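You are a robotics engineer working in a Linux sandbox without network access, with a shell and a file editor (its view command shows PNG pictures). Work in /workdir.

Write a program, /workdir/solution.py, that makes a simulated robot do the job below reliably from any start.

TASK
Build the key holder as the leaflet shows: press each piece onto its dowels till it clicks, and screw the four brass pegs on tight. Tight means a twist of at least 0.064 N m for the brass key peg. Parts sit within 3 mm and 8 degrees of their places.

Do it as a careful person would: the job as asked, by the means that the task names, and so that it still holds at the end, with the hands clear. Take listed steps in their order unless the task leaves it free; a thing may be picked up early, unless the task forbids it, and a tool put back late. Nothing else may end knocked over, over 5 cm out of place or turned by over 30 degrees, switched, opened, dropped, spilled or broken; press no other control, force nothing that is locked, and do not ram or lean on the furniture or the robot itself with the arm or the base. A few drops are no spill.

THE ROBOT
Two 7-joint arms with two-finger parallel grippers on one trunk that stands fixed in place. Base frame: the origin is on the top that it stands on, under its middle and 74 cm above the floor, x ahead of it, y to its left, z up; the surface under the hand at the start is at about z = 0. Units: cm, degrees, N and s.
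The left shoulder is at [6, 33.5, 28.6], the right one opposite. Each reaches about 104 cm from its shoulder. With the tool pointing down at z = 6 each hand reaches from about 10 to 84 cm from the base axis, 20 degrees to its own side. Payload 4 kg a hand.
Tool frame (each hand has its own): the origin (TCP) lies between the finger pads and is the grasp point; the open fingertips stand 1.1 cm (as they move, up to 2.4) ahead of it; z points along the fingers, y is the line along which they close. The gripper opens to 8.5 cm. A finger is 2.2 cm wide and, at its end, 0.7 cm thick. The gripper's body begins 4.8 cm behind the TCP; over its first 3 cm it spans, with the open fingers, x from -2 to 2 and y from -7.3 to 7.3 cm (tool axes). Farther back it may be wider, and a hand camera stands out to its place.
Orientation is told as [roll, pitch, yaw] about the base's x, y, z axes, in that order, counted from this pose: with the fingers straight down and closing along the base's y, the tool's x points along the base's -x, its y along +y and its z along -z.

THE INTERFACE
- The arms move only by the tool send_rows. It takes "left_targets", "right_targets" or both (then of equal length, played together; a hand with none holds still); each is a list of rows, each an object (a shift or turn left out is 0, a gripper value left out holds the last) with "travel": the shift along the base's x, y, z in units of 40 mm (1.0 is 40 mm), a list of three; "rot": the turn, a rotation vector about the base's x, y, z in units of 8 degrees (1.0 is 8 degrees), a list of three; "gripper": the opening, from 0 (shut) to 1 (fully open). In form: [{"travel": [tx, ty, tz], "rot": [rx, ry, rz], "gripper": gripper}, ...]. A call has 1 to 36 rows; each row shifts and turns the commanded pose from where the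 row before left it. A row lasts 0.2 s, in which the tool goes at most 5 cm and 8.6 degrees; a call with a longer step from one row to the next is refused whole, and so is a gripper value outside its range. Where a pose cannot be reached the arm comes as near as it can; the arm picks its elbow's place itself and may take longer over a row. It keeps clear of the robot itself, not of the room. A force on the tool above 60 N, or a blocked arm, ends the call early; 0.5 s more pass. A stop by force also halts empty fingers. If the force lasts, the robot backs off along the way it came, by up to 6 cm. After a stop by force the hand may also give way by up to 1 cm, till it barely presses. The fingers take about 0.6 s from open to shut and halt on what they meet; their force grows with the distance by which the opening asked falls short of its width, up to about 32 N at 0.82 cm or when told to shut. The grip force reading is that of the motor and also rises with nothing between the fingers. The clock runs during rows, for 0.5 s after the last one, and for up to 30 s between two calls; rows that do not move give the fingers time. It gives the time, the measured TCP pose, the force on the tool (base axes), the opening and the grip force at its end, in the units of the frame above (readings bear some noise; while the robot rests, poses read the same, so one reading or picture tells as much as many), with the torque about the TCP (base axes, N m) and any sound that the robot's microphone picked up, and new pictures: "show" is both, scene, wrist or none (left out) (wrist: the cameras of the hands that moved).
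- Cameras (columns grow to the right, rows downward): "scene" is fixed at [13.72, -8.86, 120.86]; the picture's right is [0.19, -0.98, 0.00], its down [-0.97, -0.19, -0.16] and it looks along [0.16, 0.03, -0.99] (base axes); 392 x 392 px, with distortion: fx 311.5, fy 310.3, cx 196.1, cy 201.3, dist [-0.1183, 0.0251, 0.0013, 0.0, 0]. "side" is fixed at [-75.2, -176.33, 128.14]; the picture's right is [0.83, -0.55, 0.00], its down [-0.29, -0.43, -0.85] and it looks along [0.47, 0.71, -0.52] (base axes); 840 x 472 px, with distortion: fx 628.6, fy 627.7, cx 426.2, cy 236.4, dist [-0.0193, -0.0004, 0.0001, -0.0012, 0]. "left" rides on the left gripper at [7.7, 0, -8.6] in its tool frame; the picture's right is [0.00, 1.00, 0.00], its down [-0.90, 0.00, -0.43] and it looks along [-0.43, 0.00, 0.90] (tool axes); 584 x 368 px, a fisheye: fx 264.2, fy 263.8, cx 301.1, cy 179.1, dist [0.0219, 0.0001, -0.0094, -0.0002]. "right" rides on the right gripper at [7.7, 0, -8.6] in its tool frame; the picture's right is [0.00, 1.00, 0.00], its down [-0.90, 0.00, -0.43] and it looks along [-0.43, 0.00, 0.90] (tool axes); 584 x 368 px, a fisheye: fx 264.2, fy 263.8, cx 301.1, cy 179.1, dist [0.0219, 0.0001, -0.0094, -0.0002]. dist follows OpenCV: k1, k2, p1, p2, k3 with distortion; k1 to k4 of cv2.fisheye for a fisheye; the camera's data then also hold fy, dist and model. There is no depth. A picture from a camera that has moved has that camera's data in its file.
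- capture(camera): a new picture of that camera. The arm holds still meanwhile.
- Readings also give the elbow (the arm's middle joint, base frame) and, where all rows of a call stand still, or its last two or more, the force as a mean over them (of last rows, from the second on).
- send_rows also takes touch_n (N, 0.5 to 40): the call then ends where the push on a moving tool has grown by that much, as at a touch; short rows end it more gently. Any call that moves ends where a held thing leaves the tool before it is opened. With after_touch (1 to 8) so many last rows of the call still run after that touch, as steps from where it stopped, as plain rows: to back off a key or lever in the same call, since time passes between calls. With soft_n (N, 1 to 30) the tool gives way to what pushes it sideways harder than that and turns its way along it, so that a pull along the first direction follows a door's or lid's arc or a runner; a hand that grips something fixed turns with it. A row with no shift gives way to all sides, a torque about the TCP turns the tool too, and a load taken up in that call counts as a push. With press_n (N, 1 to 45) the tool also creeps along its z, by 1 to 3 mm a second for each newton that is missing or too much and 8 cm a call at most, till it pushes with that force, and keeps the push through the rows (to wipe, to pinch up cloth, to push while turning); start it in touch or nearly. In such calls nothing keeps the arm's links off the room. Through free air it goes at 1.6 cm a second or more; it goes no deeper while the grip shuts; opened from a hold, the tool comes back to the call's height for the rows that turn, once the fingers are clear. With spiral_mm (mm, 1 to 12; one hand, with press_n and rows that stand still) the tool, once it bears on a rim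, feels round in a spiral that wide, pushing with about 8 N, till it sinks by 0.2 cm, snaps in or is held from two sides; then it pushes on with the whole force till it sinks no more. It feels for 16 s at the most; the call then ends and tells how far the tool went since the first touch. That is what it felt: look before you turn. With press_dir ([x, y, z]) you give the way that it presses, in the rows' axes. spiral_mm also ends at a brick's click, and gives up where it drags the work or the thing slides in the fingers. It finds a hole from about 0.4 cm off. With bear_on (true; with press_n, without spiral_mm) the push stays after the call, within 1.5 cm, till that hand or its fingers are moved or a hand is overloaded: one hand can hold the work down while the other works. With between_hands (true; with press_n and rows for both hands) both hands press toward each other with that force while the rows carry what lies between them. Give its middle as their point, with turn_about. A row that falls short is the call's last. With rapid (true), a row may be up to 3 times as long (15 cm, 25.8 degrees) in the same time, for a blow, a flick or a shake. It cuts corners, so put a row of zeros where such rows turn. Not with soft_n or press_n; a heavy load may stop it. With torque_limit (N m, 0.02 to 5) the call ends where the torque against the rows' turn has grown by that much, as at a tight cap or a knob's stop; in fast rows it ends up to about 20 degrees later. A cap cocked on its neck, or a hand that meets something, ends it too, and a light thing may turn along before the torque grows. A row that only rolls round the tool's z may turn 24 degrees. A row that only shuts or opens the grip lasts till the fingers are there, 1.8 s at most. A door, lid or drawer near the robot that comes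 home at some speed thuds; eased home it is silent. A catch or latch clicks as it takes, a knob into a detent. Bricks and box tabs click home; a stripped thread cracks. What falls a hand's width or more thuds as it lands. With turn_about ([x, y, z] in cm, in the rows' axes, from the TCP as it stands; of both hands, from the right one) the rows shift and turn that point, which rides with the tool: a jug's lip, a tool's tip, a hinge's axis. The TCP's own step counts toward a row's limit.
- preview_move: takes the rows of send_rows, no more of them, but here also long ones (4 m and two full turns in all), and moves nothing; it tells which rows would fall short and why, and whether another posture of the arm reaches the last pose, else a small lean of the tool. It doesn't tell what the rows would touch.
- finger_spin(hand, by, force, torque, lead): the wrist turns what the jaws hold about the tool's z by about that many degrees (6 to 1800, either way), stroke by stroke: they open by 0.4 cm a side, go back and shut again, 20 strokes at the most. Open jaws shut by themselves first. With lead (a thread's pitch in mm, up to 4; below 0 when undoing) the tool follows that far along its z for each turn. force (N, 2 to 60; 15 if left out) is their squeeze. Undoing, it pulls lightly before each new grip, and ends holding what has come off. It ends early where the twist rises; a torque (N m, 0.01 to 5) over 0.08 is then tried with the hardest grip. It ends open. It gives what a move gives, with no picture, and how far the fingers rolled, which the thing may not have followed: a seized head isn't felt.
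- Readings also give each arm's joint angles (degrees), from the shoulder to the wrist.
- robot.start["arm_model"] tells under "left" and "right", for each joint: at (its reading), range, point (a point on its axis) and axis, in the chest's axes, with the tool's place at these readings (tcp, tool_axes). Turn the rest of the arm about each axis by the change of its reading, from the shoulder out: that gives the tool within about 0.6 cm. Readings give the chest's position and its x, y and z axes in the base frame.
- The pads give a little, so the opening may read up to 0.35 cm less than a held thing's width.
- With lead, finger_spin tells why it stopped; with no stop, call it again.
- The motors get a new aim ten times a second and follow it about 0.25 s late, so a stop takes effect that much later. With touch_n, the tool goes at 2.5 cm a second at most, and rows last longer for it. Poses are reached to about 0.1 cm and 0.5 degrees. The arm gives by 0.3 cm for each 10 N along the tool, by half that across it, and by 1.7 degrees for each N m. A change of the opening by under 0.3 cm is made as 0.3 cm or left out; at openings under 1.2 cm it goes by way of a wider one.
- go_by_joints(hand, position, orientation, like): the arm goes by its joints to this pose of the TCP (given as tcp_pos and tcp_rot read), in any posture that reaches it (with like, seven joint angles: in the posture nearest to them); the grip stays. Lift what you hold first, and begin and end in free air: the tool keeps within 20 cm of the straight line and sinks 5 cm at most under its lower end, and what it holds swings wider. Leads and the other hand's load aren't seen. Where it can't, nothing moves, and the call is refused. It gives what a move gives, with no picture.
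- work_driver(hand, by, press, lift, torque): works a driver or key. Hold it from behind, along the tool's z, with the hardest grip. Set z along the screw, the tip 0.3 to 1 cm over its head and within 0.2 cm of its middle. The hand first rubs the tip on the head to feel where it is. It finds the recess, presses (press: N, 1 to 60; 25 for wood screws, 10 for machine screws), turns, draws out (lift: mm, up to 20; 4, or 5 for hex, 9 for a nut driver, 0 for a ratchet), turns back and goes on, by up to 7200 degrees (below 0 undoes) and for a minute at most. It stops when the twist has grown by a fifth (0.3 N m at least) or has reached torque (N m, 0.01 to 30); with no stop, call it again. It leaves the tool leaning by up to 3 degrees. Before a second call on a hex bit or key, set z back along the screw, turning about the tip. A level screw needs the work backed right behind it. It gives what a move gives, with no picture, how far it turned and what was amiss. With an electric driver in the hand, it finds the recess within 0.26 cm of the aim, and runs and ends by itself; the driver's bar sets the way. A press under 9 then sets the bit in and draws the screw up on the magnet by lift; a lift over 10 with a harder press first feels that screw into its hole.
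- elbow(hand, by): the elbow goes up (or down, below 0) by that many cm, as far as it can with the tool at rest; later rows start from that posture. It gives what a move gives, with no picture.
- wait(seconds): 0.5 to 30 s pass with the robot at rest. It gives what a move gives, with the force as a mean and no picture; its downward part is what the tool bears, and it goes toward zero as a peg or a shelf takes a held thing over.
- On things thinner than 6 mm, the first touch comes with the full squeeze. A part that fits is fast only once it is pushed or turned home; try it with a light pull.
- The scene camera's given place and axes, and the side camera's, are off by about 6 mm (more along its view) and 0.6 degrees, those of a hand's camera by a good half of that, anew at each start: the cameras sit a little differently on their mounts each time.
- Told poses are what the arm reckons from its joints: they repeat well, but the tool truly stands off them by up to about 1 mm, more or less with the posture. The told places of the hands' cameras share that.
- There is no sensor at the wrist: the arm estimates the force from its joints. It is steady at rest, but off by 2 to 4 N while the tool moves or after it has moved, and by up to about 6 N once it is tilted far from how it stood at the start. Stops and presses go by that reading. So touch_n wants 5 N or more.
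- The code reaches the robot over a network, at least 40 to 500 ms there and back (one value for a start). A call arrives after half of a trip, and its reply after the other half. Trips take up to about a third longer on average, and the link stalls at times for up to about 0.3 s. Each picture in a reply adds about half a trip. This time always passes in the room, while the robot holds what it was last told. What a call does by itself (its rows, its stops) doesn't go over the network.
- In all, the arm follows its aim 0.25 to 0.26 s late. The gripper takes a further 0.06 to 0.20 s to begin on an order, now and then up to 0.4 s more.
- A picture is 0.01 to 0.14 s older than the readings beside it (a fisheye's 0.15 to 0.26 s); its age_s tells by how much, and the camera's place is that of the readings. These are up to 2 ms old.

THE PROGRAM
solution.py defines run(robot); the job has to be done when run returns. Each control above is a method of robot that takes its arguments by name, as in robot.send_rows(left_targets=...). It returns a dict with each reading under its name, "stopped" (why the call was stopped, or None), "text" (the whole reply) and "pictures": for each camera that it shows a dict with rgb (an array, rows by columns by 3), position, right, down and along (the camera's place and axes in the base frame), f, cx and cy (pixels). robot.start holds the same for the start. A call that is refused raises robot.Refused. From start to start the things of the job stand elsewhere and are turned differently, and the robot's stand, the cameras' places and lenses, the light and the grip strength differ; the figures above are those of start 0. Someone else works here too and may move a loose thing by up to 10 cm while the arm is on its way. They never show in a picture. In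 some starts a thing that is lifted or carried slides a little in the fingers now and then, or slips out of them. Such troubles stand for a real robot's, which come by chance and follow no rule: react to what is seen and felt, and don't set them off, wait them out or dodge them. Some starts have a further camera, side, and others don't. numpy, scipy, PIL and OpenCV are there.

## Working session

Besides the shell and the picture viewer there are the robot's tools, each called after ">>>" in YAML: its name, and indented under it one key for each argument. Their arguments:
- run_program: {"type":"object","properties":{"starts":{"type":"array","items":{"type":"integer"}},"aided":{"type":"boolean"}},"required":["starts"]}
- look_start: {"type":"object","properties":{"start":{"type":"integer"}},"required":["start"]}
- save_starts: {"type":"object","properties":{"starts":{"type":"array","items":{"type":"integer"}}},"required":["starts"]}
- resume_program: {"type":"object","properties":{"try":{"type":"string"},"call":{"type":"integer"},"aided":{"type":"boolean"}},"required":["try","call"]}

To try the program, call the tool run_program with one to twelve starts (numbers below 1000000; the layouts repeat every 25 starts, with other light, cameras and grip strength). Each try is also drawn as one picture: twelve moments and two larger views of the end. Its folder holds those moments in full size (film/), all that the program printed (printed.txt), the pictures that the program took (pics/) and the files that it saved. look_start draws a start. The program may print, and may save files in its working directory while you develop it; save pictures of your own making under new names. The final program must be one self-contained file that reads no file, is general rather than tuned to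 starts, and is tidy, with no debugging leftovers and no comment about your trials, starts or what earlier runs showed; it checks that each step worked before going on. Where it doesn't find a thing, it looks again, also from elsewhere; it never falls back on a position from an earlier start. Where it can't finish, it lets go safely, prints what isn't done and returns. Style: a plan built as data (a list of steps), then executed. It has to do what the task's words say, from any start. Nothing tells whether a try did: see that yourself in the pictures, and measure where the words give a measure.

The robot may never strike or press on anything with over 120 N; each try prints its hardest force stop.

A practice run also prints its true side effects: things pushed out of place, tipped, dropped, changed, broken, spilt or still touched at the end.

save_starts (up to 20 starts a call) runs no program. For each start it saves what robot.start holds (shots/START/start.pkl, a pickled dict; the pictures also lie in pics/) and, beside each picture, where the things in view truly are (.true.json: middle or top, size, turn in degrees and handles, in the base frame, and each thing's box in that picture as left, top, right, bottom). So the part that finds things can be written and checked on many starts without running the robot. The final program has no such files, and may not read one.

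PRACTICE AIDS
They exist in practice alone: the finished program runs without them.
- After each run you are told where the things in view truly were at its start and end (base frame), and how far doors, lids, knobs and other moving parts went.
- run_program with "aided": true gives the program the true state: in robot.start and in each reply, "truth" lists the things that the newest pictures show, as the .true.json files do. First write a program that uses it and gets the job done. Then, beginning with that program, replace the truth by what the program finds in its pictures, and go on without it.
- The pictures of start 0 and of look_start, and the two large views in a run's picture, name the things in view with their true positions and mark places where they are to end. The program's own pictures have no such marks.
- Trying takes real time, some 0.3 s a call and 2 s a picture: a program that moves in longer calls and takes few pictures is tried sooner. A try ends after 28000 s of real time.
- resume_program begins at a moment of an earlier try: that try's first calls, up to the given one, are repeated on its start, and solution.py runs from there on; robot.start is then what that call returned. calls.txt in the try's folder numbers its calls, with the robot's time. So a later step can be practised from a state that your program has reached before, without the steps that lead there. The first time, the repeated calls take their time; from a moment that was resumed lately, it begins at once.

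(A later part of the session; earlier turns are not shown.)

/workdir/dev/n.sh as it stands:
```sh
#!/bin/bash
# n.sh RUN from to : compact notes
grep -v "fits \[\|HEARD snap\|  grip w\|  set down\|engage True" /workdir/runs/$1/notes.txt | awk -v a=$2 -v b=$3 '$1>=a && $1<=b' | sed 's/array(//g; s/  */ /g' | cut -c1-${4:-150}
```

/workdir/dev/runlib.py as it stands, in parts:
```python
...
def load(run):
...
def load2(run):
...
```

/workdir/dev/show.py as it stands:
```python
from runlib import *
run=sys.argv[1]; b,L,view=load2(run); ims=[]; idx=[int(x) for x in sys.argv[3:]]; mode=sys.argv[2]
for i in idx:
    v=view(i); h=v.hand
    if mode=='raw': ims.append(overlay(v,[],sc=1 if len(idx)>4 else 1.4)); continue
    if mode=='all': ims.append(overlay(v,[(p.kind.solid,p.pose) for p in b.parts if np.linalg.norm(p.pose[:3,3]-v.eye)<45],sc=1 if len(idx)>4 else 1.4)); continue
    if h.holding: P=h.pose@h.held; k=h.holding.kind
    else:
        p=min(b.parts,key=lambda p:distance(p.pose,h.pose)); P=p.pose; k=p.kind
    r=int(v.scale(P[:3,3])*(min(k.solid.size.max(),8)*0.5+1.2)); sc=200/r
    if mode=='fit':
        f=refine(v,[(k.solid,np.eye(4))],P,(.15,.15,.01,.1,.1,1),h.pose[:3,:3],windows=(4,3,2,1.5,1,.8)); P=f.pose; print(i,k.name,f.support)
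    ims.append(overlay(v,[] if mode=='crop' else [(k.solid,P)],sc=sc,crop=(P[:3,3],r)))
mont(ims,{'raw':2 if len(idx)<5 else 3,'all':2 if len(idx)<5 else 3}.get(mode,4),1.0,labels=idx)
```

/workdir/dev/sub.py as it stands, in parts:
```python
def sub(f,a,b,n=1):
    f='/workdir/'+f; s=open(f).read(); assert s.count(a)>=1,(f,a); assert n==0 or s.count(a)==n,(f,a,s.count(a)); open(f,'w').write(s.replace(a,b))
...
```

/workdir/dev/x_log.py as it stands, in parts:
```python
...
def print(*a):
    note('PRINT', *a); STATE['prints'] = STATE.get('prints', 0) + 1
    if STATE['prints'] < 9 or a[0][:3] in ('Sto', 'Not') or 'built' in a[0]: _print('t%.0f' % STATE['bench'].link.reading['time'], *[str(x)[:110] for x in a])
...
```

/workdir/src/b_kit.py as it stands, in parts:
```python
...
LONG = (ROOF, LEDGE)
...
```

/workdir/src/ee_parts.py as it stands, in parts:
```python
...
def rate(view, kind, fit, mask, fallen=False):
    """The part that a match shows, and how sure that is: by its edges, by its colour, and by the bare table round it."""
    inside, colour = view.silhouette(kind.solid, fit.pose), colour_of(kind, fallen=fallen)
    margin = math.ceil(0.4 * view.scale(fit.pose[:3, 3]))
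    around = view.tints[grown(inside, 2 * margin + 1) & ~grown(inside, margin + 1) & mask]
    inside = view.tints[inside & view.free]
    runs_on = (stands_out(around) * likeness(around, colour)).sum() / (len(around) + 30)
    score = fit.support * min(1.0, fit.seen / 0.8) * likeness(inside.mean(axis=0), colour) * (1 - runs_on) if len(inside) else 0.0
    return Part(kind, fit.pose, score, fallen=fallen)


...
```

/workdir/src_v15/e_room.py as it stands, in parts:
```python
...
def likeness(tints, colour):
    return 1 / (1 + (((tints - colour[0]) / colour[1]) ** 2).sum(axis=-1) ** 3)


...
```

```bash
cd /workdir; python - <<'E'
import sys; sys.path.insert(0,'dev')
from sub import *
sub('src/ee_parts.py','''    score = fit.support * min(1.0, fit.seen / 0.8) * likeness(inside.mean(axis=0), colour) * (1 - runs_on) if len(inside) else 0.0
''','''    whole = min(1.0, fit.seen / (0.7 if kind in LONG else 0.8))
    score = fit.support * whole * likeness(inside.mean(axis=0), colour) * (1 - runs_on) if len(inside) else 0.0
''')
E
dev/build.sh src/[a-y]*.py dev/x_log.py; cd dev; OMP_NUM_THREADS=1 OPENBLAS_NUM_THREADS=1 python t65.py 012_start1 013_start4 015_start4 016_start4 017_start0 017_start2 017_start3
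```

```text
2235 /workdir/solution.py

013_start4 85 roof s0.71 e1.3 tilt 0/0 fallen False->False BAD


017_start0 56 mortar s0.04 e58.3 tilt 0/0 fallen False->False BAD
017_start2 60 pestle s0.57 e0.1 tilt 0/0 fallen False->False 
017_start3 25 window s0.65 e1.3 tilt 117/90 fallen True->True BAD
224 [0.61  0.661 0.742 0.789]
```

>>> run_program:
  starts: [5,6,8,9,10,11]
  aided: true

```text
start 5: the program ran to its end; ended at 1972 s after 839 calls; force stops 0; side effects: none; picture: runs/018_start5/film.png
truly, at the start (base frame, cm): miniature ledge middle [42.5, 40.4, 1.6], turned -4.0 degrees; miniature roof middle [35.5, 1.0, 2.0], turned -14.0 degrees; miniature shelf middle [12.7, 53.3, 0.7], turned 112.0 degrees; miniature stove middle [30.0, 50.4, 1.1], turned -112.0 degrees; miniature pot middle [37.4, 65.1, 1.0], turned 103.0 degrees; miniature mortar middle [50.4, 57.1, 1.1], turned -121.0 degrees; miniature pestle middle [20.1, 71.6, 0.9], turned 39.0 degrees; miniature door middle [39.6, 50.2, 0.8], turned -75.0 degrees; miniature window middle [14.6, -2.2, 0.8], turned 38.0 degrees; miniature water jar middle [25.2, -10.5, 1.0], turned 150.0 degrees; miniature cheese middle [52.9, -2.6, 0.9], turned 145.0 degrees; miniature sieve middle [44.5, -9.6, 0.8], turned -95.0 degrees; brass key peg middle [55.6, -16.0, 1.0], turned 107.0 degrees; brass key peg middle [33.9, -19.6, 1.0], turned 1.0 degrees; brass key peg middle [34.6, -28.2, 1.0], turned -7.0 degrees; brass key peg middle [42.3, -20.8, 1.0], turned 83.0 degrees
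truly, at the end (base frame, cm): miniature ledge middle [25.5, 20.9, 2.8], turned -90.0 degrees; miniature roof middle [42.3, 20.9, 3.2], turned -90.0 degrees; miniature shelf middle [34.7, 28.1, 2.5], turned 91.0 degrees; miniature stove middle [28.2, 28.7, 2.3], turned -90.0 degrees; miniature pot middle [31.5, 28.7, 2.2], turned -90.0 degrees; miniature mortar middle [28.5, 20.7, 2.3], turned -90.0 degrees; miniature pestle middle [33.7, 20.7, 2.1], turned -89.0 degrees; miniature door middle [30.5, 12.5, 2.0], turned -90.0 degrees; miniature window middle [39.1, 12.5, 2.0], turned 90.0 degrees; miniature water jar middle [37.4, 25.7, 2.2], turned -91.0 degrees; miniature cheese middle [36.8, 30.7, 2.1], turned -145.0 degrees; miniature sieve middle [39.3, 19.5, 2.0], turned -90.0 degrees; brass key peg middle [21.3, 17.9, 2.9], turned -117.0 degrees; brass key peg middle [21.3, 29.9, 2.9], turned -107.0 degrees; brass key peg middle [21.3, 11.9, 2.9], turned -124.0 degrees; brass key peg middle [21.3, 23.9, 2.9], turned -114.0 degrees
t79 Looking from elsewhere: the left hand finds no free way.
t698 Trying again, as something is in the way of the brass peg.
t729 Trying again, as the brass peg slipped out of the fingers.
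t1629 Trying again, as the shelf slipped out of the fingers.
t1847 Trying again, as the cheese does not sit in the fingers as it was taken.
t1971 The key holder is built.
CHECK all good

start 6: the program ran to its end; ended at 2973 s after 1313 calls; force stops 0; side effects: none; picture: runs/018_start6/film.png
truly, at the start (base frame, cm): miniature ledge middle [35.5, 24.1, 1.6], turned -3.0 degrees; miniature roof middle [35.5, -14.0, 2.0], turned -13.0 degrees; miniature shelf middle [51.7, 44.1, 0.7], turned 95.0 degrees; miniature stove middle [23.8, 35.9, 1.1], turned 112.0 degrees; miniature pot middle [41.0, 28.6, 1.0], turned 10.0 degrees; miniature mortar middle [24.2, 46.7, 1.1], turned 131.0 degrees; miniature pestle middle [49.9, 54.0, 0.9], turned 107.0 degrees; miniature door middle [37.4, 38.7, 0.8], turned 137.0 degrees; miniature window middle [29.2, -27.1, 0.8], turned -3.0 degrees; miniature water jar middle [27.6, -40.4, 1.0], turned 169.0 degrees; miniature cheese middle [21.4, -46.5, 0.9], turned -106.0 degrees; miniature sieve middle [40.3, -32.2, 0.8], turned 142.0 degrees; brass key peg middle [46.9, -28.1, 1.0], turned -33.0 degrees; brass key peg middle [58.6, -30.6, 1.0], turned -166.0 degrees; brass key peg middle [45.3, -38.7, 1.0], turned -156.0 degrees; brass key peg middle [14.8, -26.0, 1.0], turned 118.0 degrees
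truly, at the end (base frame, cm): miniature ledge middle [47.8, -13.5, 2.8], turned -160.0 degrees; miniature roof middle [53.7, -29.3, 3.2], turned 20.0 degrees; miniature shelf middle [56.8, -21.5, 3.9], turned 147.0 degrees; miniature stove middle [56.1, -13.3, 2.3], turned -160.0 degrees; miniature pot middle [57.2, -16.4, 2.2], turned -159.0 degrees; miniature mortar middle [48.7, -16.4, 2.3], turned -159.0 degrees; miniature pestle middle [50.5, -21.3, 2.1], turned 20.0 degrees; miniature door middle [41.7, -21.1, 2.0], turned 20.0 degrees; miniature window middle [44.7, -29.2, 2.0], turned 20.0 degrees; miniature water jar middle [27.6, -40.4, 1.0], turned 169.0 degrees; miniature cheese middle [21.4, -46.5, 0.9], turned -106.0 degrees; miniature sieve middle [51.3, -26.9, 2.0], turned 111.0 degrees; brass key peg middle [49.1, -8.5, 2.9], turned 149.0 degrees; brass key peg middle [37.9, -12.7, 2.9], turned 157.0 degrees; brass key peg middle [43.5, -10.6, 2.9], turned 159.0 degrees; brass key peg middle [54.8, -6.4, 2.9], turned 167.0 degrees
t103 Looking from elsewhere: the left hand finds no free way.
t270 Trying again, as the right hand finds no free way.
t1490 Trying again, as the shelf does not sit in the fingers as it was taken.
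t1546 The shelf is not where it was.
t1606 The shelf is not where it was.
t1627 The shelf is not where it was.
t1704 Trying again, as the fingers met something by the shelf.
t1712 The shelf is not where it was.
t2963 Stopping, as the shelf could not be fitted.
t2972 Not done: shelf, water jar, cheese.
CHECK ['window [  5.59 -26.73   0.  ] 20', 'door [ 11.19 -18.64   0.  ] -70', 'brass peg [ 16.56 -27.66   0.  ] 0', 'brass peg [ 16.57 -21.66   0.  ] 0']

start 8: the program ran to its end; ended at 1699 s after 759 calls; force stops 0; side effects: none; picture: runs/018_start8/film.png
truly, at the start (base frame, cm): miniature ledge middle [24.9, 14.0, 0.7], turned 170.0 degrees; miniature roof middle [35.5, -29.0, 2.0], turned -13.0 degrees; miniature shelf middle [56.1, 39.1, 0.7], turned 168.0 degrees; miniature stove middle [43.1, 10.7, 1.1], turned 14.0 degrees; miniature pot middle [18.8, 33.4, 1.0], turned -122.0 degrees; miniature mortar middle [28.7, 27.3, 1.1], turned -63.0 degrees; miniature pestle middle [31.5, 42.8, 0.9], turned -81.0 degrees; miniature door middle [43.5, 26.7, 0.8], turned -2.0 degrees; miniature window middle [60.9, -43.8, 0.8], turned -12.0 degrees; miniature water jar middle [46.6, -42.9, 1.0], turned 136.0 degrees; miniature cheese middle [56.8, -38.2, 0.9], turned -87.0 degrees; miniature sieve middle [40.5, -56.0, 0.8], turned 37.0 degrees; brass key peg middle [38.2, -39.2, 1.0], turned 95.0 degrees; brass key peg middle [13.4, -48.1, 1.0], turned -101.0 degrees; brass key peg middle [21.8, -44.4, 1.0], turned 104.0 degrees; brass key peg middle [13.9, -54.4, 1.0], turned -48.0 degrees
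truly, at the end (base frame, cm): miniature ledge middle [25.6, -9.0, 2.8], turned 90.0 degrees; miniature roof middle [42.4, -9.1, 3.2], turned 90.0 degrees; miniature shelf middle [34.8, -1.9, 2.5], turned -89.0 degrees; miniature stove middle [28.3, -1.2, 2.3], turned -89.0 degrees; miniature pot middle [31.6, -1.2, 2.2], turned -91.0 degrees; miniature mortar middle [28.6, -9.2, 2.3], turned -90.0 degrees; miniature pestle middle [33.8, -9.3, 2.1], turned -90.0 degrees; miniature door middle [30.6, -17.4, 2.0], turned 90.0 degrees; miniature window middle [39.2, -17.5, 2.0], turned 90.0 degrees; miniature water jar middle [37.5, -4.3, 2.2], turned -90.0 degrees; miniature cheese middle [36.9, 0.7, 2.1], turned -76.0 degrees; miniature sieve middle [39.4, -10.5, 2.0], turned 89.0 degrees; brass key peg middle [21.4, 0.0, 2.9], turned -93.0 degrees; brass key peg middle [21.4, -12.0, 2.9], turned -92.0 degrees; brass key peg middle [21.4, -6.0, 2.9], turned -119.0 degrees; brass key peg middle [21.4, -18.0, 2.9], turned -150.0 degrees
t259 The brass peg is not where it was.
t857 Trying again, as the brass peg slipped out of the fingers.
t1228 Trying again, as the pot does not sit in the fingers as it was taken.
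t1699 The key holder is built.
CHECK all good

start 9: the program ran to its end; ended at 1819 s after 803 calls; force stops 0; side effects: none; picture: runs/018_start9/film.png
truly, at the start (base frame, cm): miniature ledge middle [34.3, 21.8, 1.6], turned -1.0 degrees; miniature roof middle [35.5, -19.0, 2.0], turned -13.0 degrees; miniature shelf middle [47.1, 44.4, 0.7], turned -111.0 degrees; miniature stove middle [15.5, 24.8, 1.1], turned 140.0 degrees; miniature pot middle [18.8, 37.9, 1.0], turned -160.0 degrees; miniature mortar middle [34.2, 41.4, 1.1], turned 28.0 degrees; miniature pestle middle [34.5, 27.0, 0.9], turned -143.0 degrees; miniature door middle [50.7, 31.5, 0.8], turned -16.0 degrees; miniature window middle [17.5, -33.5, 0.8], turned -156.0 degrees; miniature water jar middle [47.5, -29.7, 1.0], turned 161.0 degrees; miniature cheese middle [31.6, -37.5, 0.9], turned -93.0 degrees; miniature sieve middle [16.2, -52.6, 0.8], turned 106.0 degrees; brass key peg middle [36.6, -36.5, 1.0], turned 110.0 degrees; brass key peg middle [42.9, -36.6, 1.0], turned -1.0 degrees; brass key peg middle [56.9, -25.3, 1.0], turned 10.0 degrees; brass key peg middle [27.4, -43.3, 1.0], turned 111.0 degrees
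truly, at the end (base frame, cm): miniature ledge middle [25.5, 1.0, 2.8], turned 90.0 degrees; miniature roof middle [42.3, 1.0, 3.2], turned 90.0 degrees; miniature shelf middle [34.7, 8.2, 2.5], turned 90.0 degrees; miniature stove middle [28.2, 8.8, 2.3], turned -90.0 degrees; miniature pot middle [31.5, 8.8, 2.2], turned -91.0 degrees; miniature mortar middle [28.5, 0.8, 2.3], turned -90.0 degrees; miniature pestle middle [33.7, 0.8, 2.1], turned -90.0 degrees; miniature door middle [30.5, -7.4, 2.0], turned -90.0 degrees; miniature window middle [39.1, -7.4, 2.0], turned -90.0 degrees; miniature water jar middle [37.4, 5.8, 2.2], turned -90.0 degrees; miniature cheese middle [36.8, 10.8, 2.1], turned -75.0 degrees; miniature sieve middle [39.3, -0.4, 2.0], turned 180.0 degrees; brass key peg middle [21.3, 10.0, 2.9], turned -117.0 degrees; brass key peg middle [21.3, 4.0, 2.9], turned -128.0 degrees; brass key peg middle [21.3, -2.0, 2.9], turned -70.0 degrees; brass key peg middle [21.3, -8.0, 2.9], turned -98.0 degrees
t776 Trying again, as the brass peg slipped out of the fingers.
t1212 Trying again, as the sieve slipped out of the fingers.
t1213 Trying again, as the sieve slipped out of the fingers.
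t1472 Trying again, as the stove does not sit in the fingers as it was taken.
t1819 The key holder is built.
CHECK all good

start 10: the program ran to its end; ended at 2184 s after 810 calls; force stops 0; side effects: none; picture: runs/018_start10/film.png
truly, at the start (base frame, cm): miniature ledge middle [56.7, 32.8, 1.6], turned -72.0 degrees; miniature roof middle [25.8, 3.9, 2.0], turned -58.0 degrees; miniature shelf middle [71.1, 57.4, 0.7], turned -171.0 degrees; miniature stove middle [70.5, 37.2, 1.1], turned 80.0 degrees; miniature pot middle [60.8, 50.1, 1.0], turned -20.0 degrees; miniature mortar middle [48.6, 52.3, 1.1], turned 36.0 degrees; miniature pestle middle [76.1, 49.2, 0.9], turned 162.0 degrees; miniature door middle [59.9, 63.2, 0.8], turned 44.0 degrees; miniature window middle [1.4, 12.9, 0.8], turned 159.0 degrees; miniature water jar middle [13.7, -0.6, 1.0], turned -15.0 degrees; miniature cheese middle [11.1, -10.8, 0.9], turned -15.0 degrees; miniature sieve middle [16.7, -19.5, 0.8], turned 103.0 degrees; brass key peg middle [19.9, -14.3, 1.0], turned -77.0 degrees; brass key peg middle [38.8, -12.7, 1.0], turned 96.0 degrees; brass key peg middle [-7.9, 6.6, 1.0], turned -130.0 degrees; brass key peg middle [4.2, -9.4, 1.0], turned -169.0 degrees
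truly, at the end (base frame, cm): miniature ledge middle [32.9, 25.1, 2.8], turned 45.0 degrees; miniature roof middle [44.8, 13.3, 3.2], turned 45.0 degrees; miniature shelf middle [44.5, 23.7, 2.5], turned -135.0 degrees; miniature stove middle [40.3, 28.7, 2.3], turned -135.0 degrees; miniature pot middle [42.7, 26.4, 2.2], turned -134.0 degrees; miniature mortar middle [34.9, 22.9, 2.3], turned -135.0 degrees; miniature pestle middle [38.6, 19.2, 2.1], turned 46.0 degrees; miniature door middle [30.5, 15.6, 2.0], turned 45.0 degrees; miniature window middle [36.6, 9.6, 2.0], turned -134.0 degrees; miniature water jar middle [44.7, 20.1, 2.2], turned -135.0 degrees; miniature cheese middle [47.8, 24.1, 2.1], turned 31.0 degrees; miniature sieve middle [41.7, 14.4, 2.0], turned 135.0 degrees; brass key peg middle [32.1, 30.2, 2.9], turned -73.0 degrees; brass key peg middle [36.3, 34.5, 2.9], turned -100.0 degrees; brass key peg middle [27.8, 26.0, 2.9], turned -160.0 degrees; brass key peg middle [23.6, 21.7, 2.9], turned -128.0 degrees
t694 Trying again, as the left hand finds no free way.
t1560 Trying again, as the pestle slipped out of the fingers.
t2184 The key holder is built.
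CHECK all good

start 11: the program ran to its end; ended at 1685 s after 761 calls; force stops 0; side effects: none; picture: runs/018_start11/film.png
truly, at the start (base frame, cm): miniature ledge middle [35.7, 25.3, 1.6], turned -2.0 degrees; miniature roof middle [35.5, -19.0, 2.0], turned -14.0 degrees; miniature shelf middle [24.9, 55.7, 0.7], turned -142.0 degrees; miniature stove middle [53.3, 28.2, 1.1], turned 62.0 degrees; miniature pot middle [22.3, 34.0, 1.0], turned -96.0 degrees; miniature mortar middle [15.8, 30.1, 1.1], turned -124.0 degrees; miniature pestle middle [48.8, 37.3, 0.9], turned -84.0 degrees; miniature door middle [43.1, 49.3, 0.8], turned -65.0 degrees; miniature window middle [37.2, -55.7, 0.8], turned -158.0 degrees; miniature water jar middle [16.6, -26.5, 1.0], turned -8.0 degrees; miniature cheese middle [40.4, -34.5, 0.9], turned 20.0 degrees; miniature sieve middle [16.0, -45.3, 0.8], turned -180.0 degrees; brass key peg middle [48.3, -37.2, 1.0], turned 21.0 degrees; brass key peg middle [43.0, -44.9, 1.0], turned 142.0 degrees; brass key peg middle [37.8, -44.9, 1.0], turned -77.0 degrees; brass key peg middle [32.4, -36.0, 1.0], turned 159.0 degrees
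truly, at the end (base frame, cm): miniature ledge middle [25.5, 1.0, 2.8], turned -90.0 degrees; miniature roof middle [42.3, 0.9, 3.2], turned 90.0 degrees; miniature shelf middle [34.8, 8.1, 2.5], turned 90.0 degrees; miniature stove middle [28.3, 8.7, 2.3], turned -91.0 degrees; miniature pot middle [31.6, 8.7, 2.2], turned -90.0 degrees; miniature mortar middle [28.5, 0.7, 2.3], turned -90.0 degrees; miniature pestle middle [33.7, 0.7, 2.1], turned -89.0 degrees; miniature door middle [30.5, -7.5, 2.0], turned 90.0 degrees; miniature window middle [39.1, -7.5, 2.0], turned -90.0 degrees; miniature water jar middle [37.5, 5.7, 2.2], turned -88.0 degrees; miniature cheese middle [36.9, 10.7, 2.1], turned 28.0 degrees; miniature sieve middle [39.3, -0.5, 2.0], turned -90.0 degrees; brass key peg middle [21.4, 4.0, 2.9], turned -167.0 degrees; brass key peg middle [21.3, -8.0, 2.9], turned -105.0 degrees; brass key peg middle [21.3, -2.0, 2.9], turned -129.0 degrees; brass key peg middle [21.4, 10.0, 2.9], turned -102.0 degrees
t261 Trying again, as the fingers met something by the door.
t264 The door is not where it was.
t1684 The key holder is built.
CHECK all good
```

```bash
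cd /workdir; dev/n.sh 018_start6 1395 1800 170
```

```text
1400 c610 p74 sight shelf ('0.87', [ 0.14, -0.22, -0. ]), '')
1400 c610 p74 take shelf hand over left at [51.83 43.89 0.7 ] r48 t258 l0 w2.60 c-0.9
1423 c620 p75 holes False
1453 c640 p76 sight shelf ('0.84', [ 0.11, 0.07, -0. ]), '')
1453 c640 p76 take shelf fit right at [ 38.59 -17. 1.3 ] r34 t176 l0 w1.40 -> [34.74 13.13 2.5 ] t147 c-0.5
1470 c652 p77 line_up held [-0.03 0.05 0. 0. 0. -0.17] miss [-0.01 -0.11 1.14 -0.26 0.38 0.35]
1481 c662 p77 lower h0.53 F [0.7, -1.9, 0.6]
1483 c663 p77 press {'press_n': 14} went [-0.01 -0.01 0.02] -0.00 F [-0.8, -7.4, 14.9] 
1485 c666 p79 comes_off True
1486 c667 p79 engage False
1490 c670 p80 PRINT Trying again, as the shelf does not sit in the fingers as it was taken.
1496 c673 p80 HEARD pop
1510 c681 p81 holes False
1510 c681 p81 sight shelf ('0.43', [-0.9 , -0.39, 2.17]), 'FALLEN tilt 18')
1510 c681 p81 take shelf set down left at [ 37.59 -17.46 3.47] r60 t242 l11 w1.40 -> [ 38.49 -17.07 1.3 ] t183 c-0.1
1533 c696 p82 holes False
1533 c696 p82 sight shelf ('0.45', [ 1.11, -2.13, 3.15]), 'FALLEN tilt 59')
1546 c701 p83 holes False
1546 c701 p83 PRINT The shelf is not where it was.
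1546 c701 p83 sight shelf None
1546 c701 p83 search shelf
1592 c719 p87 found 0.47 [ 23.38 -13.29 1.3 ] 0
1606 c724 p88 holes False
1606 c724 p88 PRINT The shelf is not where it was.
1606 c724 p88 sight shelf None
1606 c724 p88 search shelf
1612 c727 p89 found 0.45 [ 22.26 -13.65 4.46] 122
1627 c732 p90 holes True
1627 c732 p90 PRINT The shelf is not where it was.
1627 c732 p90 sight shelf None
1627 c732 p90 search shelf
1637 c737 p91 found 0.53 [ 24.17 -10.34 2.62] 177
1646 c740 p92 holes True
1646 c740 p92 sight shelf ('0.47', [-2.27, -0.59, 0.29]), 'FALLEN tilt 23')
1646 c740 p92 take shelf set down right at [ 21.9 -10.93 2.91] r29 t207 l9 w1.40 -> [ 38.49 -17.07 1.3 ] t183 c2.7
1675 c754 p93 holes False
1675 c754 p93 sight shelf ('0.40', [1.25, 0.53, 2.1 ]), 'FALLEN tilt 33')
1675 c754 p93 take shelf set down left at [ 39.74 -16.55 3.4 ] r60 t258 l4 w1.40 -> [ 38.49 -17.07 1.3 ] t257 c1.2
1697 c768 p94 holes False
1697 c768 p94 sight shelf ('0.47', [0.59, 0.09, 0. ]), '')
1697 c768 p94 take shelf fit left at [ 39.08 -16.99 1.3 ] r60 t255 l0 w1.40 -> [34.74 13.13 2.5 ] t127 c-0.1
1704 c770 p94 PRINT Trying again, as the fingers met something by the shelf.
1712 c774 p95 PRINT The shelf is not where it was.
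1712 c774 p95 sight shelf None
1712 c774 p95 search shelf
1794 c817 p106 found 0.53 [ 30.75 -37.07 5.49] 141
```

View /workdir/runs/018_start6/film.png

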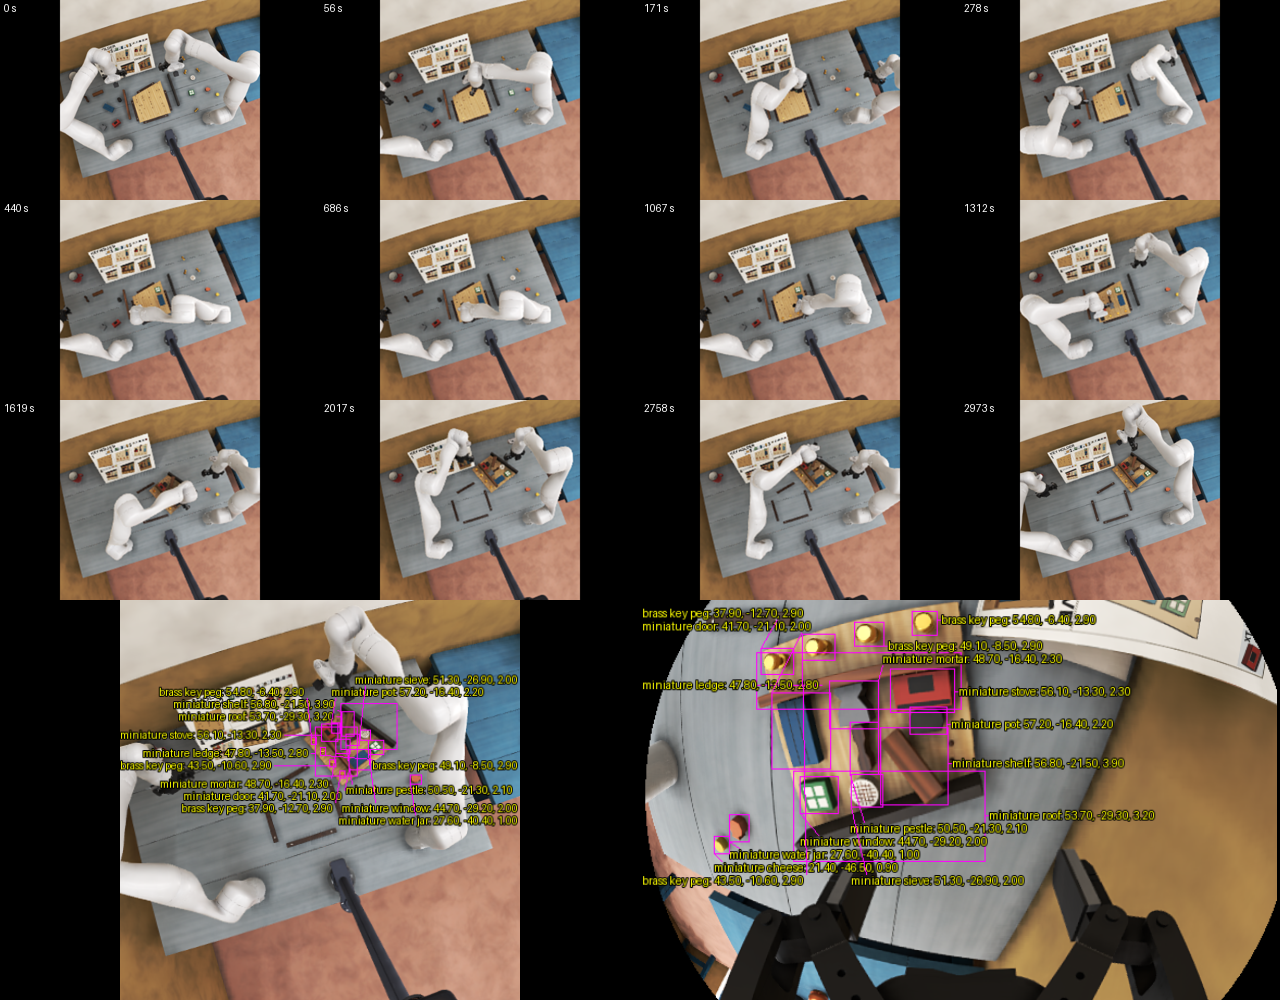

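```bash
cd /workdir/dev; python show.py 018_start6 raw 76 77 78 79; python - <<'E'
from runlib import *
b,L,view=load2('018_start6')
for i in range(76,81): print(i,[(t['name'][-5:],t['centre'],t['yaw'],t['tilt']) for t in L[i][2]['truth'] if t['name'][-4:] in('helf','door',' pot')],L[i][2]['right_tcp_pos'],L[i][2]['right_force'])
C=pickle.load(open('../runs/018_start6/calls.pkl','rb'))
for c in C[657:674]: print(c[0],c[1],{k:v for k,v in c[2].items() if 'targets' not in k},c[3].get('right_tcp_pos'),c[3].get('right_force'),c[3].get('right_moment'),(c[3].get('stopped') or '')[:50])
E
```

```text
76 [('shelf', [34.7, 13.3, 3.8], -90.0, 1), ('e pot', [31.4, 13.9, 2.2], -90.0, 0), (' door', [30.4, -2.3, 2.0], 90.0, 0)] [34.67, 11.09, 6.12] [1.0, 0.4, 0.3]
77 [('shelf', [34.6, 13.3, 3.2], -90.0, 0), ('e pot', [31.4, 13.9, 2.2], -90.0, 0), (' door', [30.4, -2.3, 2.0], 90.0, 0)] [34.58, 11.07, 5.49] [-0.8, -7.4, 14.9]
78 [('shelf', [34.6, 13.2, 2.8], -90.0, 1), ('e pot', [31.4, 13.8, 2.4], -90.0, 1), (' door', [30.4, -2.4, 2.2], 90.0, 1)] [34.58, 11.05, 5.12] [2.6, 1.6, -5.5]
79 [('shelf', [34.6, 13.4, 3.6], -90.0, 3), ('e pot', [31.4, 14.0, 3.4], -90.0, 3), (' door', [30.4, -2.2, 2.2], 90.0, 3)] [34.61, 11.11, 6.16] [3.3, 1.7, -3.7]
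80 [('shelf', [38.6, -17.2, 4.4], -173.0, 17), ('e pot', [41.3, -8.9, 3.1], -156.0, 2), (' door', [26.1, -14.6, 2.7], 24.0, 2)] [32.0, -48.04, 14.98] [0.1, 0.0, 0.2]
lower send_rows {} [34.54, 11.04, 6.01] [0.4, 0.7, -0.1] [-0.16, 0.21, 0.01] 
lower send_rows {} [34.53, 11.06, 6.0] [0.0, 0.5, 0.6] [-0.1, 0.07, 0.03] 
lower send_rows {} [34.67, 11.09, 6.01] [-0.8, 0.1, 0.5] [-0.04, -0.09, 0.08] 
lower send_rows {} [34.56, 11.1, 5.92] [-1.1, 0.2, 0.2] [-0.08, -0.24, 0.09] 
lower send_rows {'touch_n': 6} [34.59, 11.08, 5.51] [0.7, -1.9, 0.6] [0.09, 0.08, 0.21] stopped in row 7 (right hand): the force on the to
engage send_rows {'press_n': 14} [34.58, 11.07, 5.49] [-0.8, -7.4, 14.9] [0.06, 0.12, 0.22] 
comes_off capture {'camera': 'right'} None None None 
comes_off send_rows {'touch_n': 10} [34.58, 11.05, 5.12] [2.6, 1.6, -5.5] [-0.03, -0.1, -0.11] 
comes_off capture {'camera': 'right'} None None None 
engage send_rows {} [34.57, 11.1, 10.38] [-0.8, -0.5, -6.6] [-0.04, -0.22, -0.13] 
lower send_rows {'touch_n': 8} [34.72, 11.03, 6.59] [1.6, 1.6, -4.7] [-0.2, 0.03, 0.21] 
lower send_rows {'touch_n': 8} [34.61, 11.11, 6.16] [3.3, 1.7, -3.7] [-0.01, 0.01, 0.16] 
line_up capture {'camera': 'right'} None None None 
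 send_rows {} [34.54, 11.07, 10.75] [-0.3, -0.9, -7.3] [-0.04, -0.02, 0.0] 
set_down preview_move {} None None None 
set_down send_rows {} [36.03, -17.11, 10.32] [-0.3, 0.2, 1.4] [-0.08, 0.15, -0.01] 
set_down send_rows {'touch_n': 8} [36.0, -17.09, 8.32] [-1.0, 0.1, 3.0] [-0.11, -0.1, 0.07] stopped in row 4 (right hand): the force on the to
```

View /workdir/pics/m.png

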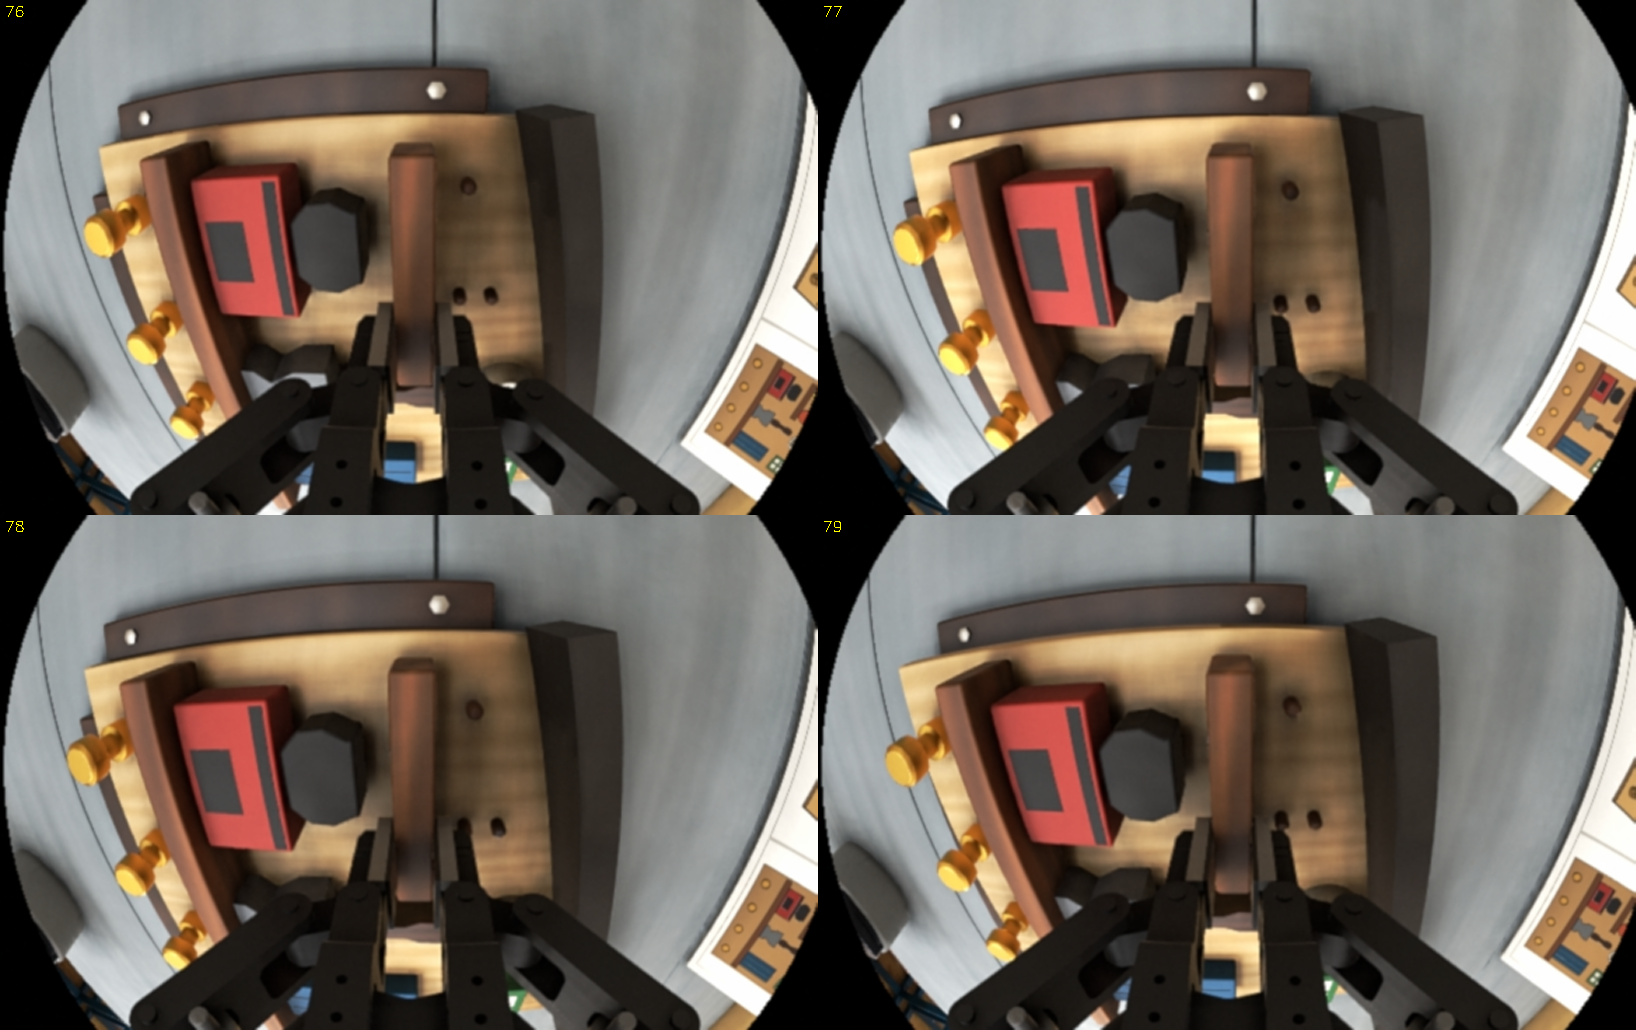

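```bash
cd /workdir; grep -a " c66[3-7] " runs/018_start6/notes.txt | cut -c1-120; dev/n.sh 018_start5 660 760 170; echo; dev/n.sh 018_start5 1830 1900 170; grep "fits" runs/018_start5/notes.txt | awk '$1>1840 && $1<1850'; echo; dev/n.sh 018_start6 240 310 170; echo;  dev/n.sh 018_start10 660 730 170; echo; dev/n.sh 018_start8 1210 1260;  dev/n.sh 018_start9 1455 1505
```

```text
1483 c663 p77   press {'press_n': 14} went [-0.01 -0.01  0.02] -0.00 F [-0.8, -7.4, 14.9] 
1485 c665 p78 HEARD snap
1485 c666 p79   comes_off True
1486 c667 p79   engage False
 666 c247 p34 screwed None 1048.0 ['the twist at the wrist rose to']
 666 c248 p35 seated True 0.80/1.00 [-0.01 -0.02 -0. 0. -0. -0.1 ]
 678 c251 p36 sight brass peg ('0.75', [-0.1 , -0.01, -0. ]), '')
 678 c251 p36 take brass peg set down right at [ 34.4 -28.12 0.95] r28 t197 l0 w2.00 -> [ 41.35 -24.98 0.95] t169 c-1.7
 698 c259 p36 PRINT Trying again, as something is in the way of the brass peg.
 714 c268 p37 sight brass peg ('0.77', [-1.52, 0.42, -0.11]), 'FALLEN tilt 88')
 714 c268 p37 take brass peg set down right at [ 39.83 -24.56 0.95] r34 t204 l12 w2.00 -> [ 41.35 -24.98 0.95] t233 c-0.2
 729 c273 p37 PRINT Trying again, as the brass peg slipped out of the fingers.
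 736 c276 p38 sight brass peg ('0.80', [-0.35, 0.29, 0. ]), '')
 736 c276 p38 take brass peg set down right at [ 55.58 -15.94 0.95] r52 t270 l20 w2.00 -> [ 56.34 -31.01 1.7 ] t257 c6.9

1847 c779 p92 PRINT Trying again, as the cheese does not sit in the fingers as it was taken.
1866 c789 p93 holes False
1866 c789 p93 sight cheese ('0.90', [-0.04, 0.19, -0.61]), 'FALLEN tilt 4')
1866 c789 p93 take cheese set down left at [41.44 44.21 0.29] r37 t171 l4 w2.60 -> [41.47 44.02 0.9 ] t172 c-1.6
1897 c801 p94 holes False
1897 c801 p94 sight cheese ('0.88', [-0.07, 0.06, -0.69]), 'FALLEN tilt 6')
1897 c801 p94 take cheese set down left at [41.4 44.08 0.21] r37 t172 l6 w2.60 -> [41.47 44.02 0.9 ] t172 c-0.6
1847 c779 p92     fits ['0.88/0.63', '0.85/0.63', '0.86/0.63', '0.58/0.63', '0.64/0.62', '0.49/0.54', '0.52/0.52']

 246 c129 p28 sight brass peg ('0.72', [ 0.28, -0.14, 0. ]), '')
 261 c134 p29 sight brass peg ('0.68', [-0.16, 0.18, -0. ]), '')
 261 c134 p29 take brass peg set down right at [ 14.82 -25.98 0.95] r11 t281 l42 w2.00 -> [ 56.44 -44.1 0.95] t260 c12.4
 270 c138 p29 PREVIEW right hand would fall short: row 1, 2, 3, 4, 5, 6 (row 1: the arm would meet the robot's body; short by 3.4 cm and 1.0 degrees; another posture of t
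 270 c139 p29 PREVIEW right hand would fall short: row 4 (row 4: the arm would meet the robot's body; short by 8.6 cm and 6.0 degrees; another posture of the arm reaches 
 270 c140 p29 PREVIEW right hand would fall short: row 2, 3, 4, 5, 6, 7, 8 (row 2: the arm would meet the robot's body; short by 5.8 cm and 4.0 degrees; another posture o
 270 c140 p29 PRINT Trying again, as the right hand finds no free way.
 290 c150 p30 sight brass peg ('0.78', [ 0.47, 0.1 , -0.07]), '')
 290 c150 p30 take brass peg set down right at [ 47.91 -49.99 0.95] r46 t246 l0 w2.00 -> [ 47.43 -50.09 0.95] t186 c-1.8

 665 c234 p35 sight brass peg ('0.79', [ 0.01, -0.01, 0. ]), '')
 684 c239 p36 sight brass peg ('0.67', [-0.16, 0.12, -0. ]), '')
 684 c239 p36 take brass peg fit left at [ 28.92 -24.99 1.7 ] r62 t96 l0 w2.00 -> [32.02 30.19 2.9 ] t246 c2.5
 694 c242 p36 PRINT Trying again, as the left hand finds no free way.
 730 c252 p37 sight brass peg ('0.83', [-0.18, 0.02, -0. ]), '')
 730 c252 p37 take brass peg fit left at [ 35.3 -14.5 1.7] r56 t193 l0 w2.00 -> [32.02 30.19 2.9 ] t231 c-1.2

1214 c465 p59 sight pot ('0.87', [ 0.16, -0.09, -0. ]), '')
1214 c465 p59 take pot fit left at [42.63 32.9 1. ] r37 t180 l0 w2.60 -> [31.49 -1.23 2.2 ] t323 c1.5
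1228 c473 p60 PRINT Trying again, as the pot does not sit in the fingers as it was taken.
1252 c485 p61 holes False
1252 c485 p61 sight pot ('0.85', [ 0.09, 0.24, -0. ]), '')
1252 c485 p61 take pot fit right at [42.57 24.22 1. ] r68 t237 l0 w2.60 -> [31.49 -1.23 2.2 ] t141 c-1.4
1457 c586 p73 sight stove ('0.81', [0.05, 0.12, 0. ]), '')
1457 c586 p73 take stove fit left at [37.6 51.17 1.1 ] r36 t80 l0 w6.00 -> [28.19 8.87 2.3 ] t227 c-1.2
1472 c594 p74 PRINT Trying again, as the stove does not sit in the fingers as it was taken.
1488 c604 p75 holes False
1488 c604 p75 sight stove ('0.84', [ 0.1 , -0.05, -0. ]), '')
1488 c604 p75 take stove fit left at [40.63 33. 1.1 ] r35 t180 l0 w6.00 -> [28.19 8.87 2.3 ] t227 c4.0
1504 c612 p76 line_up held [-0.09 0.04 0. 0. -0. 0.21] miss [0.31 0.13 2.36 0.06 0.02 0.03]
```

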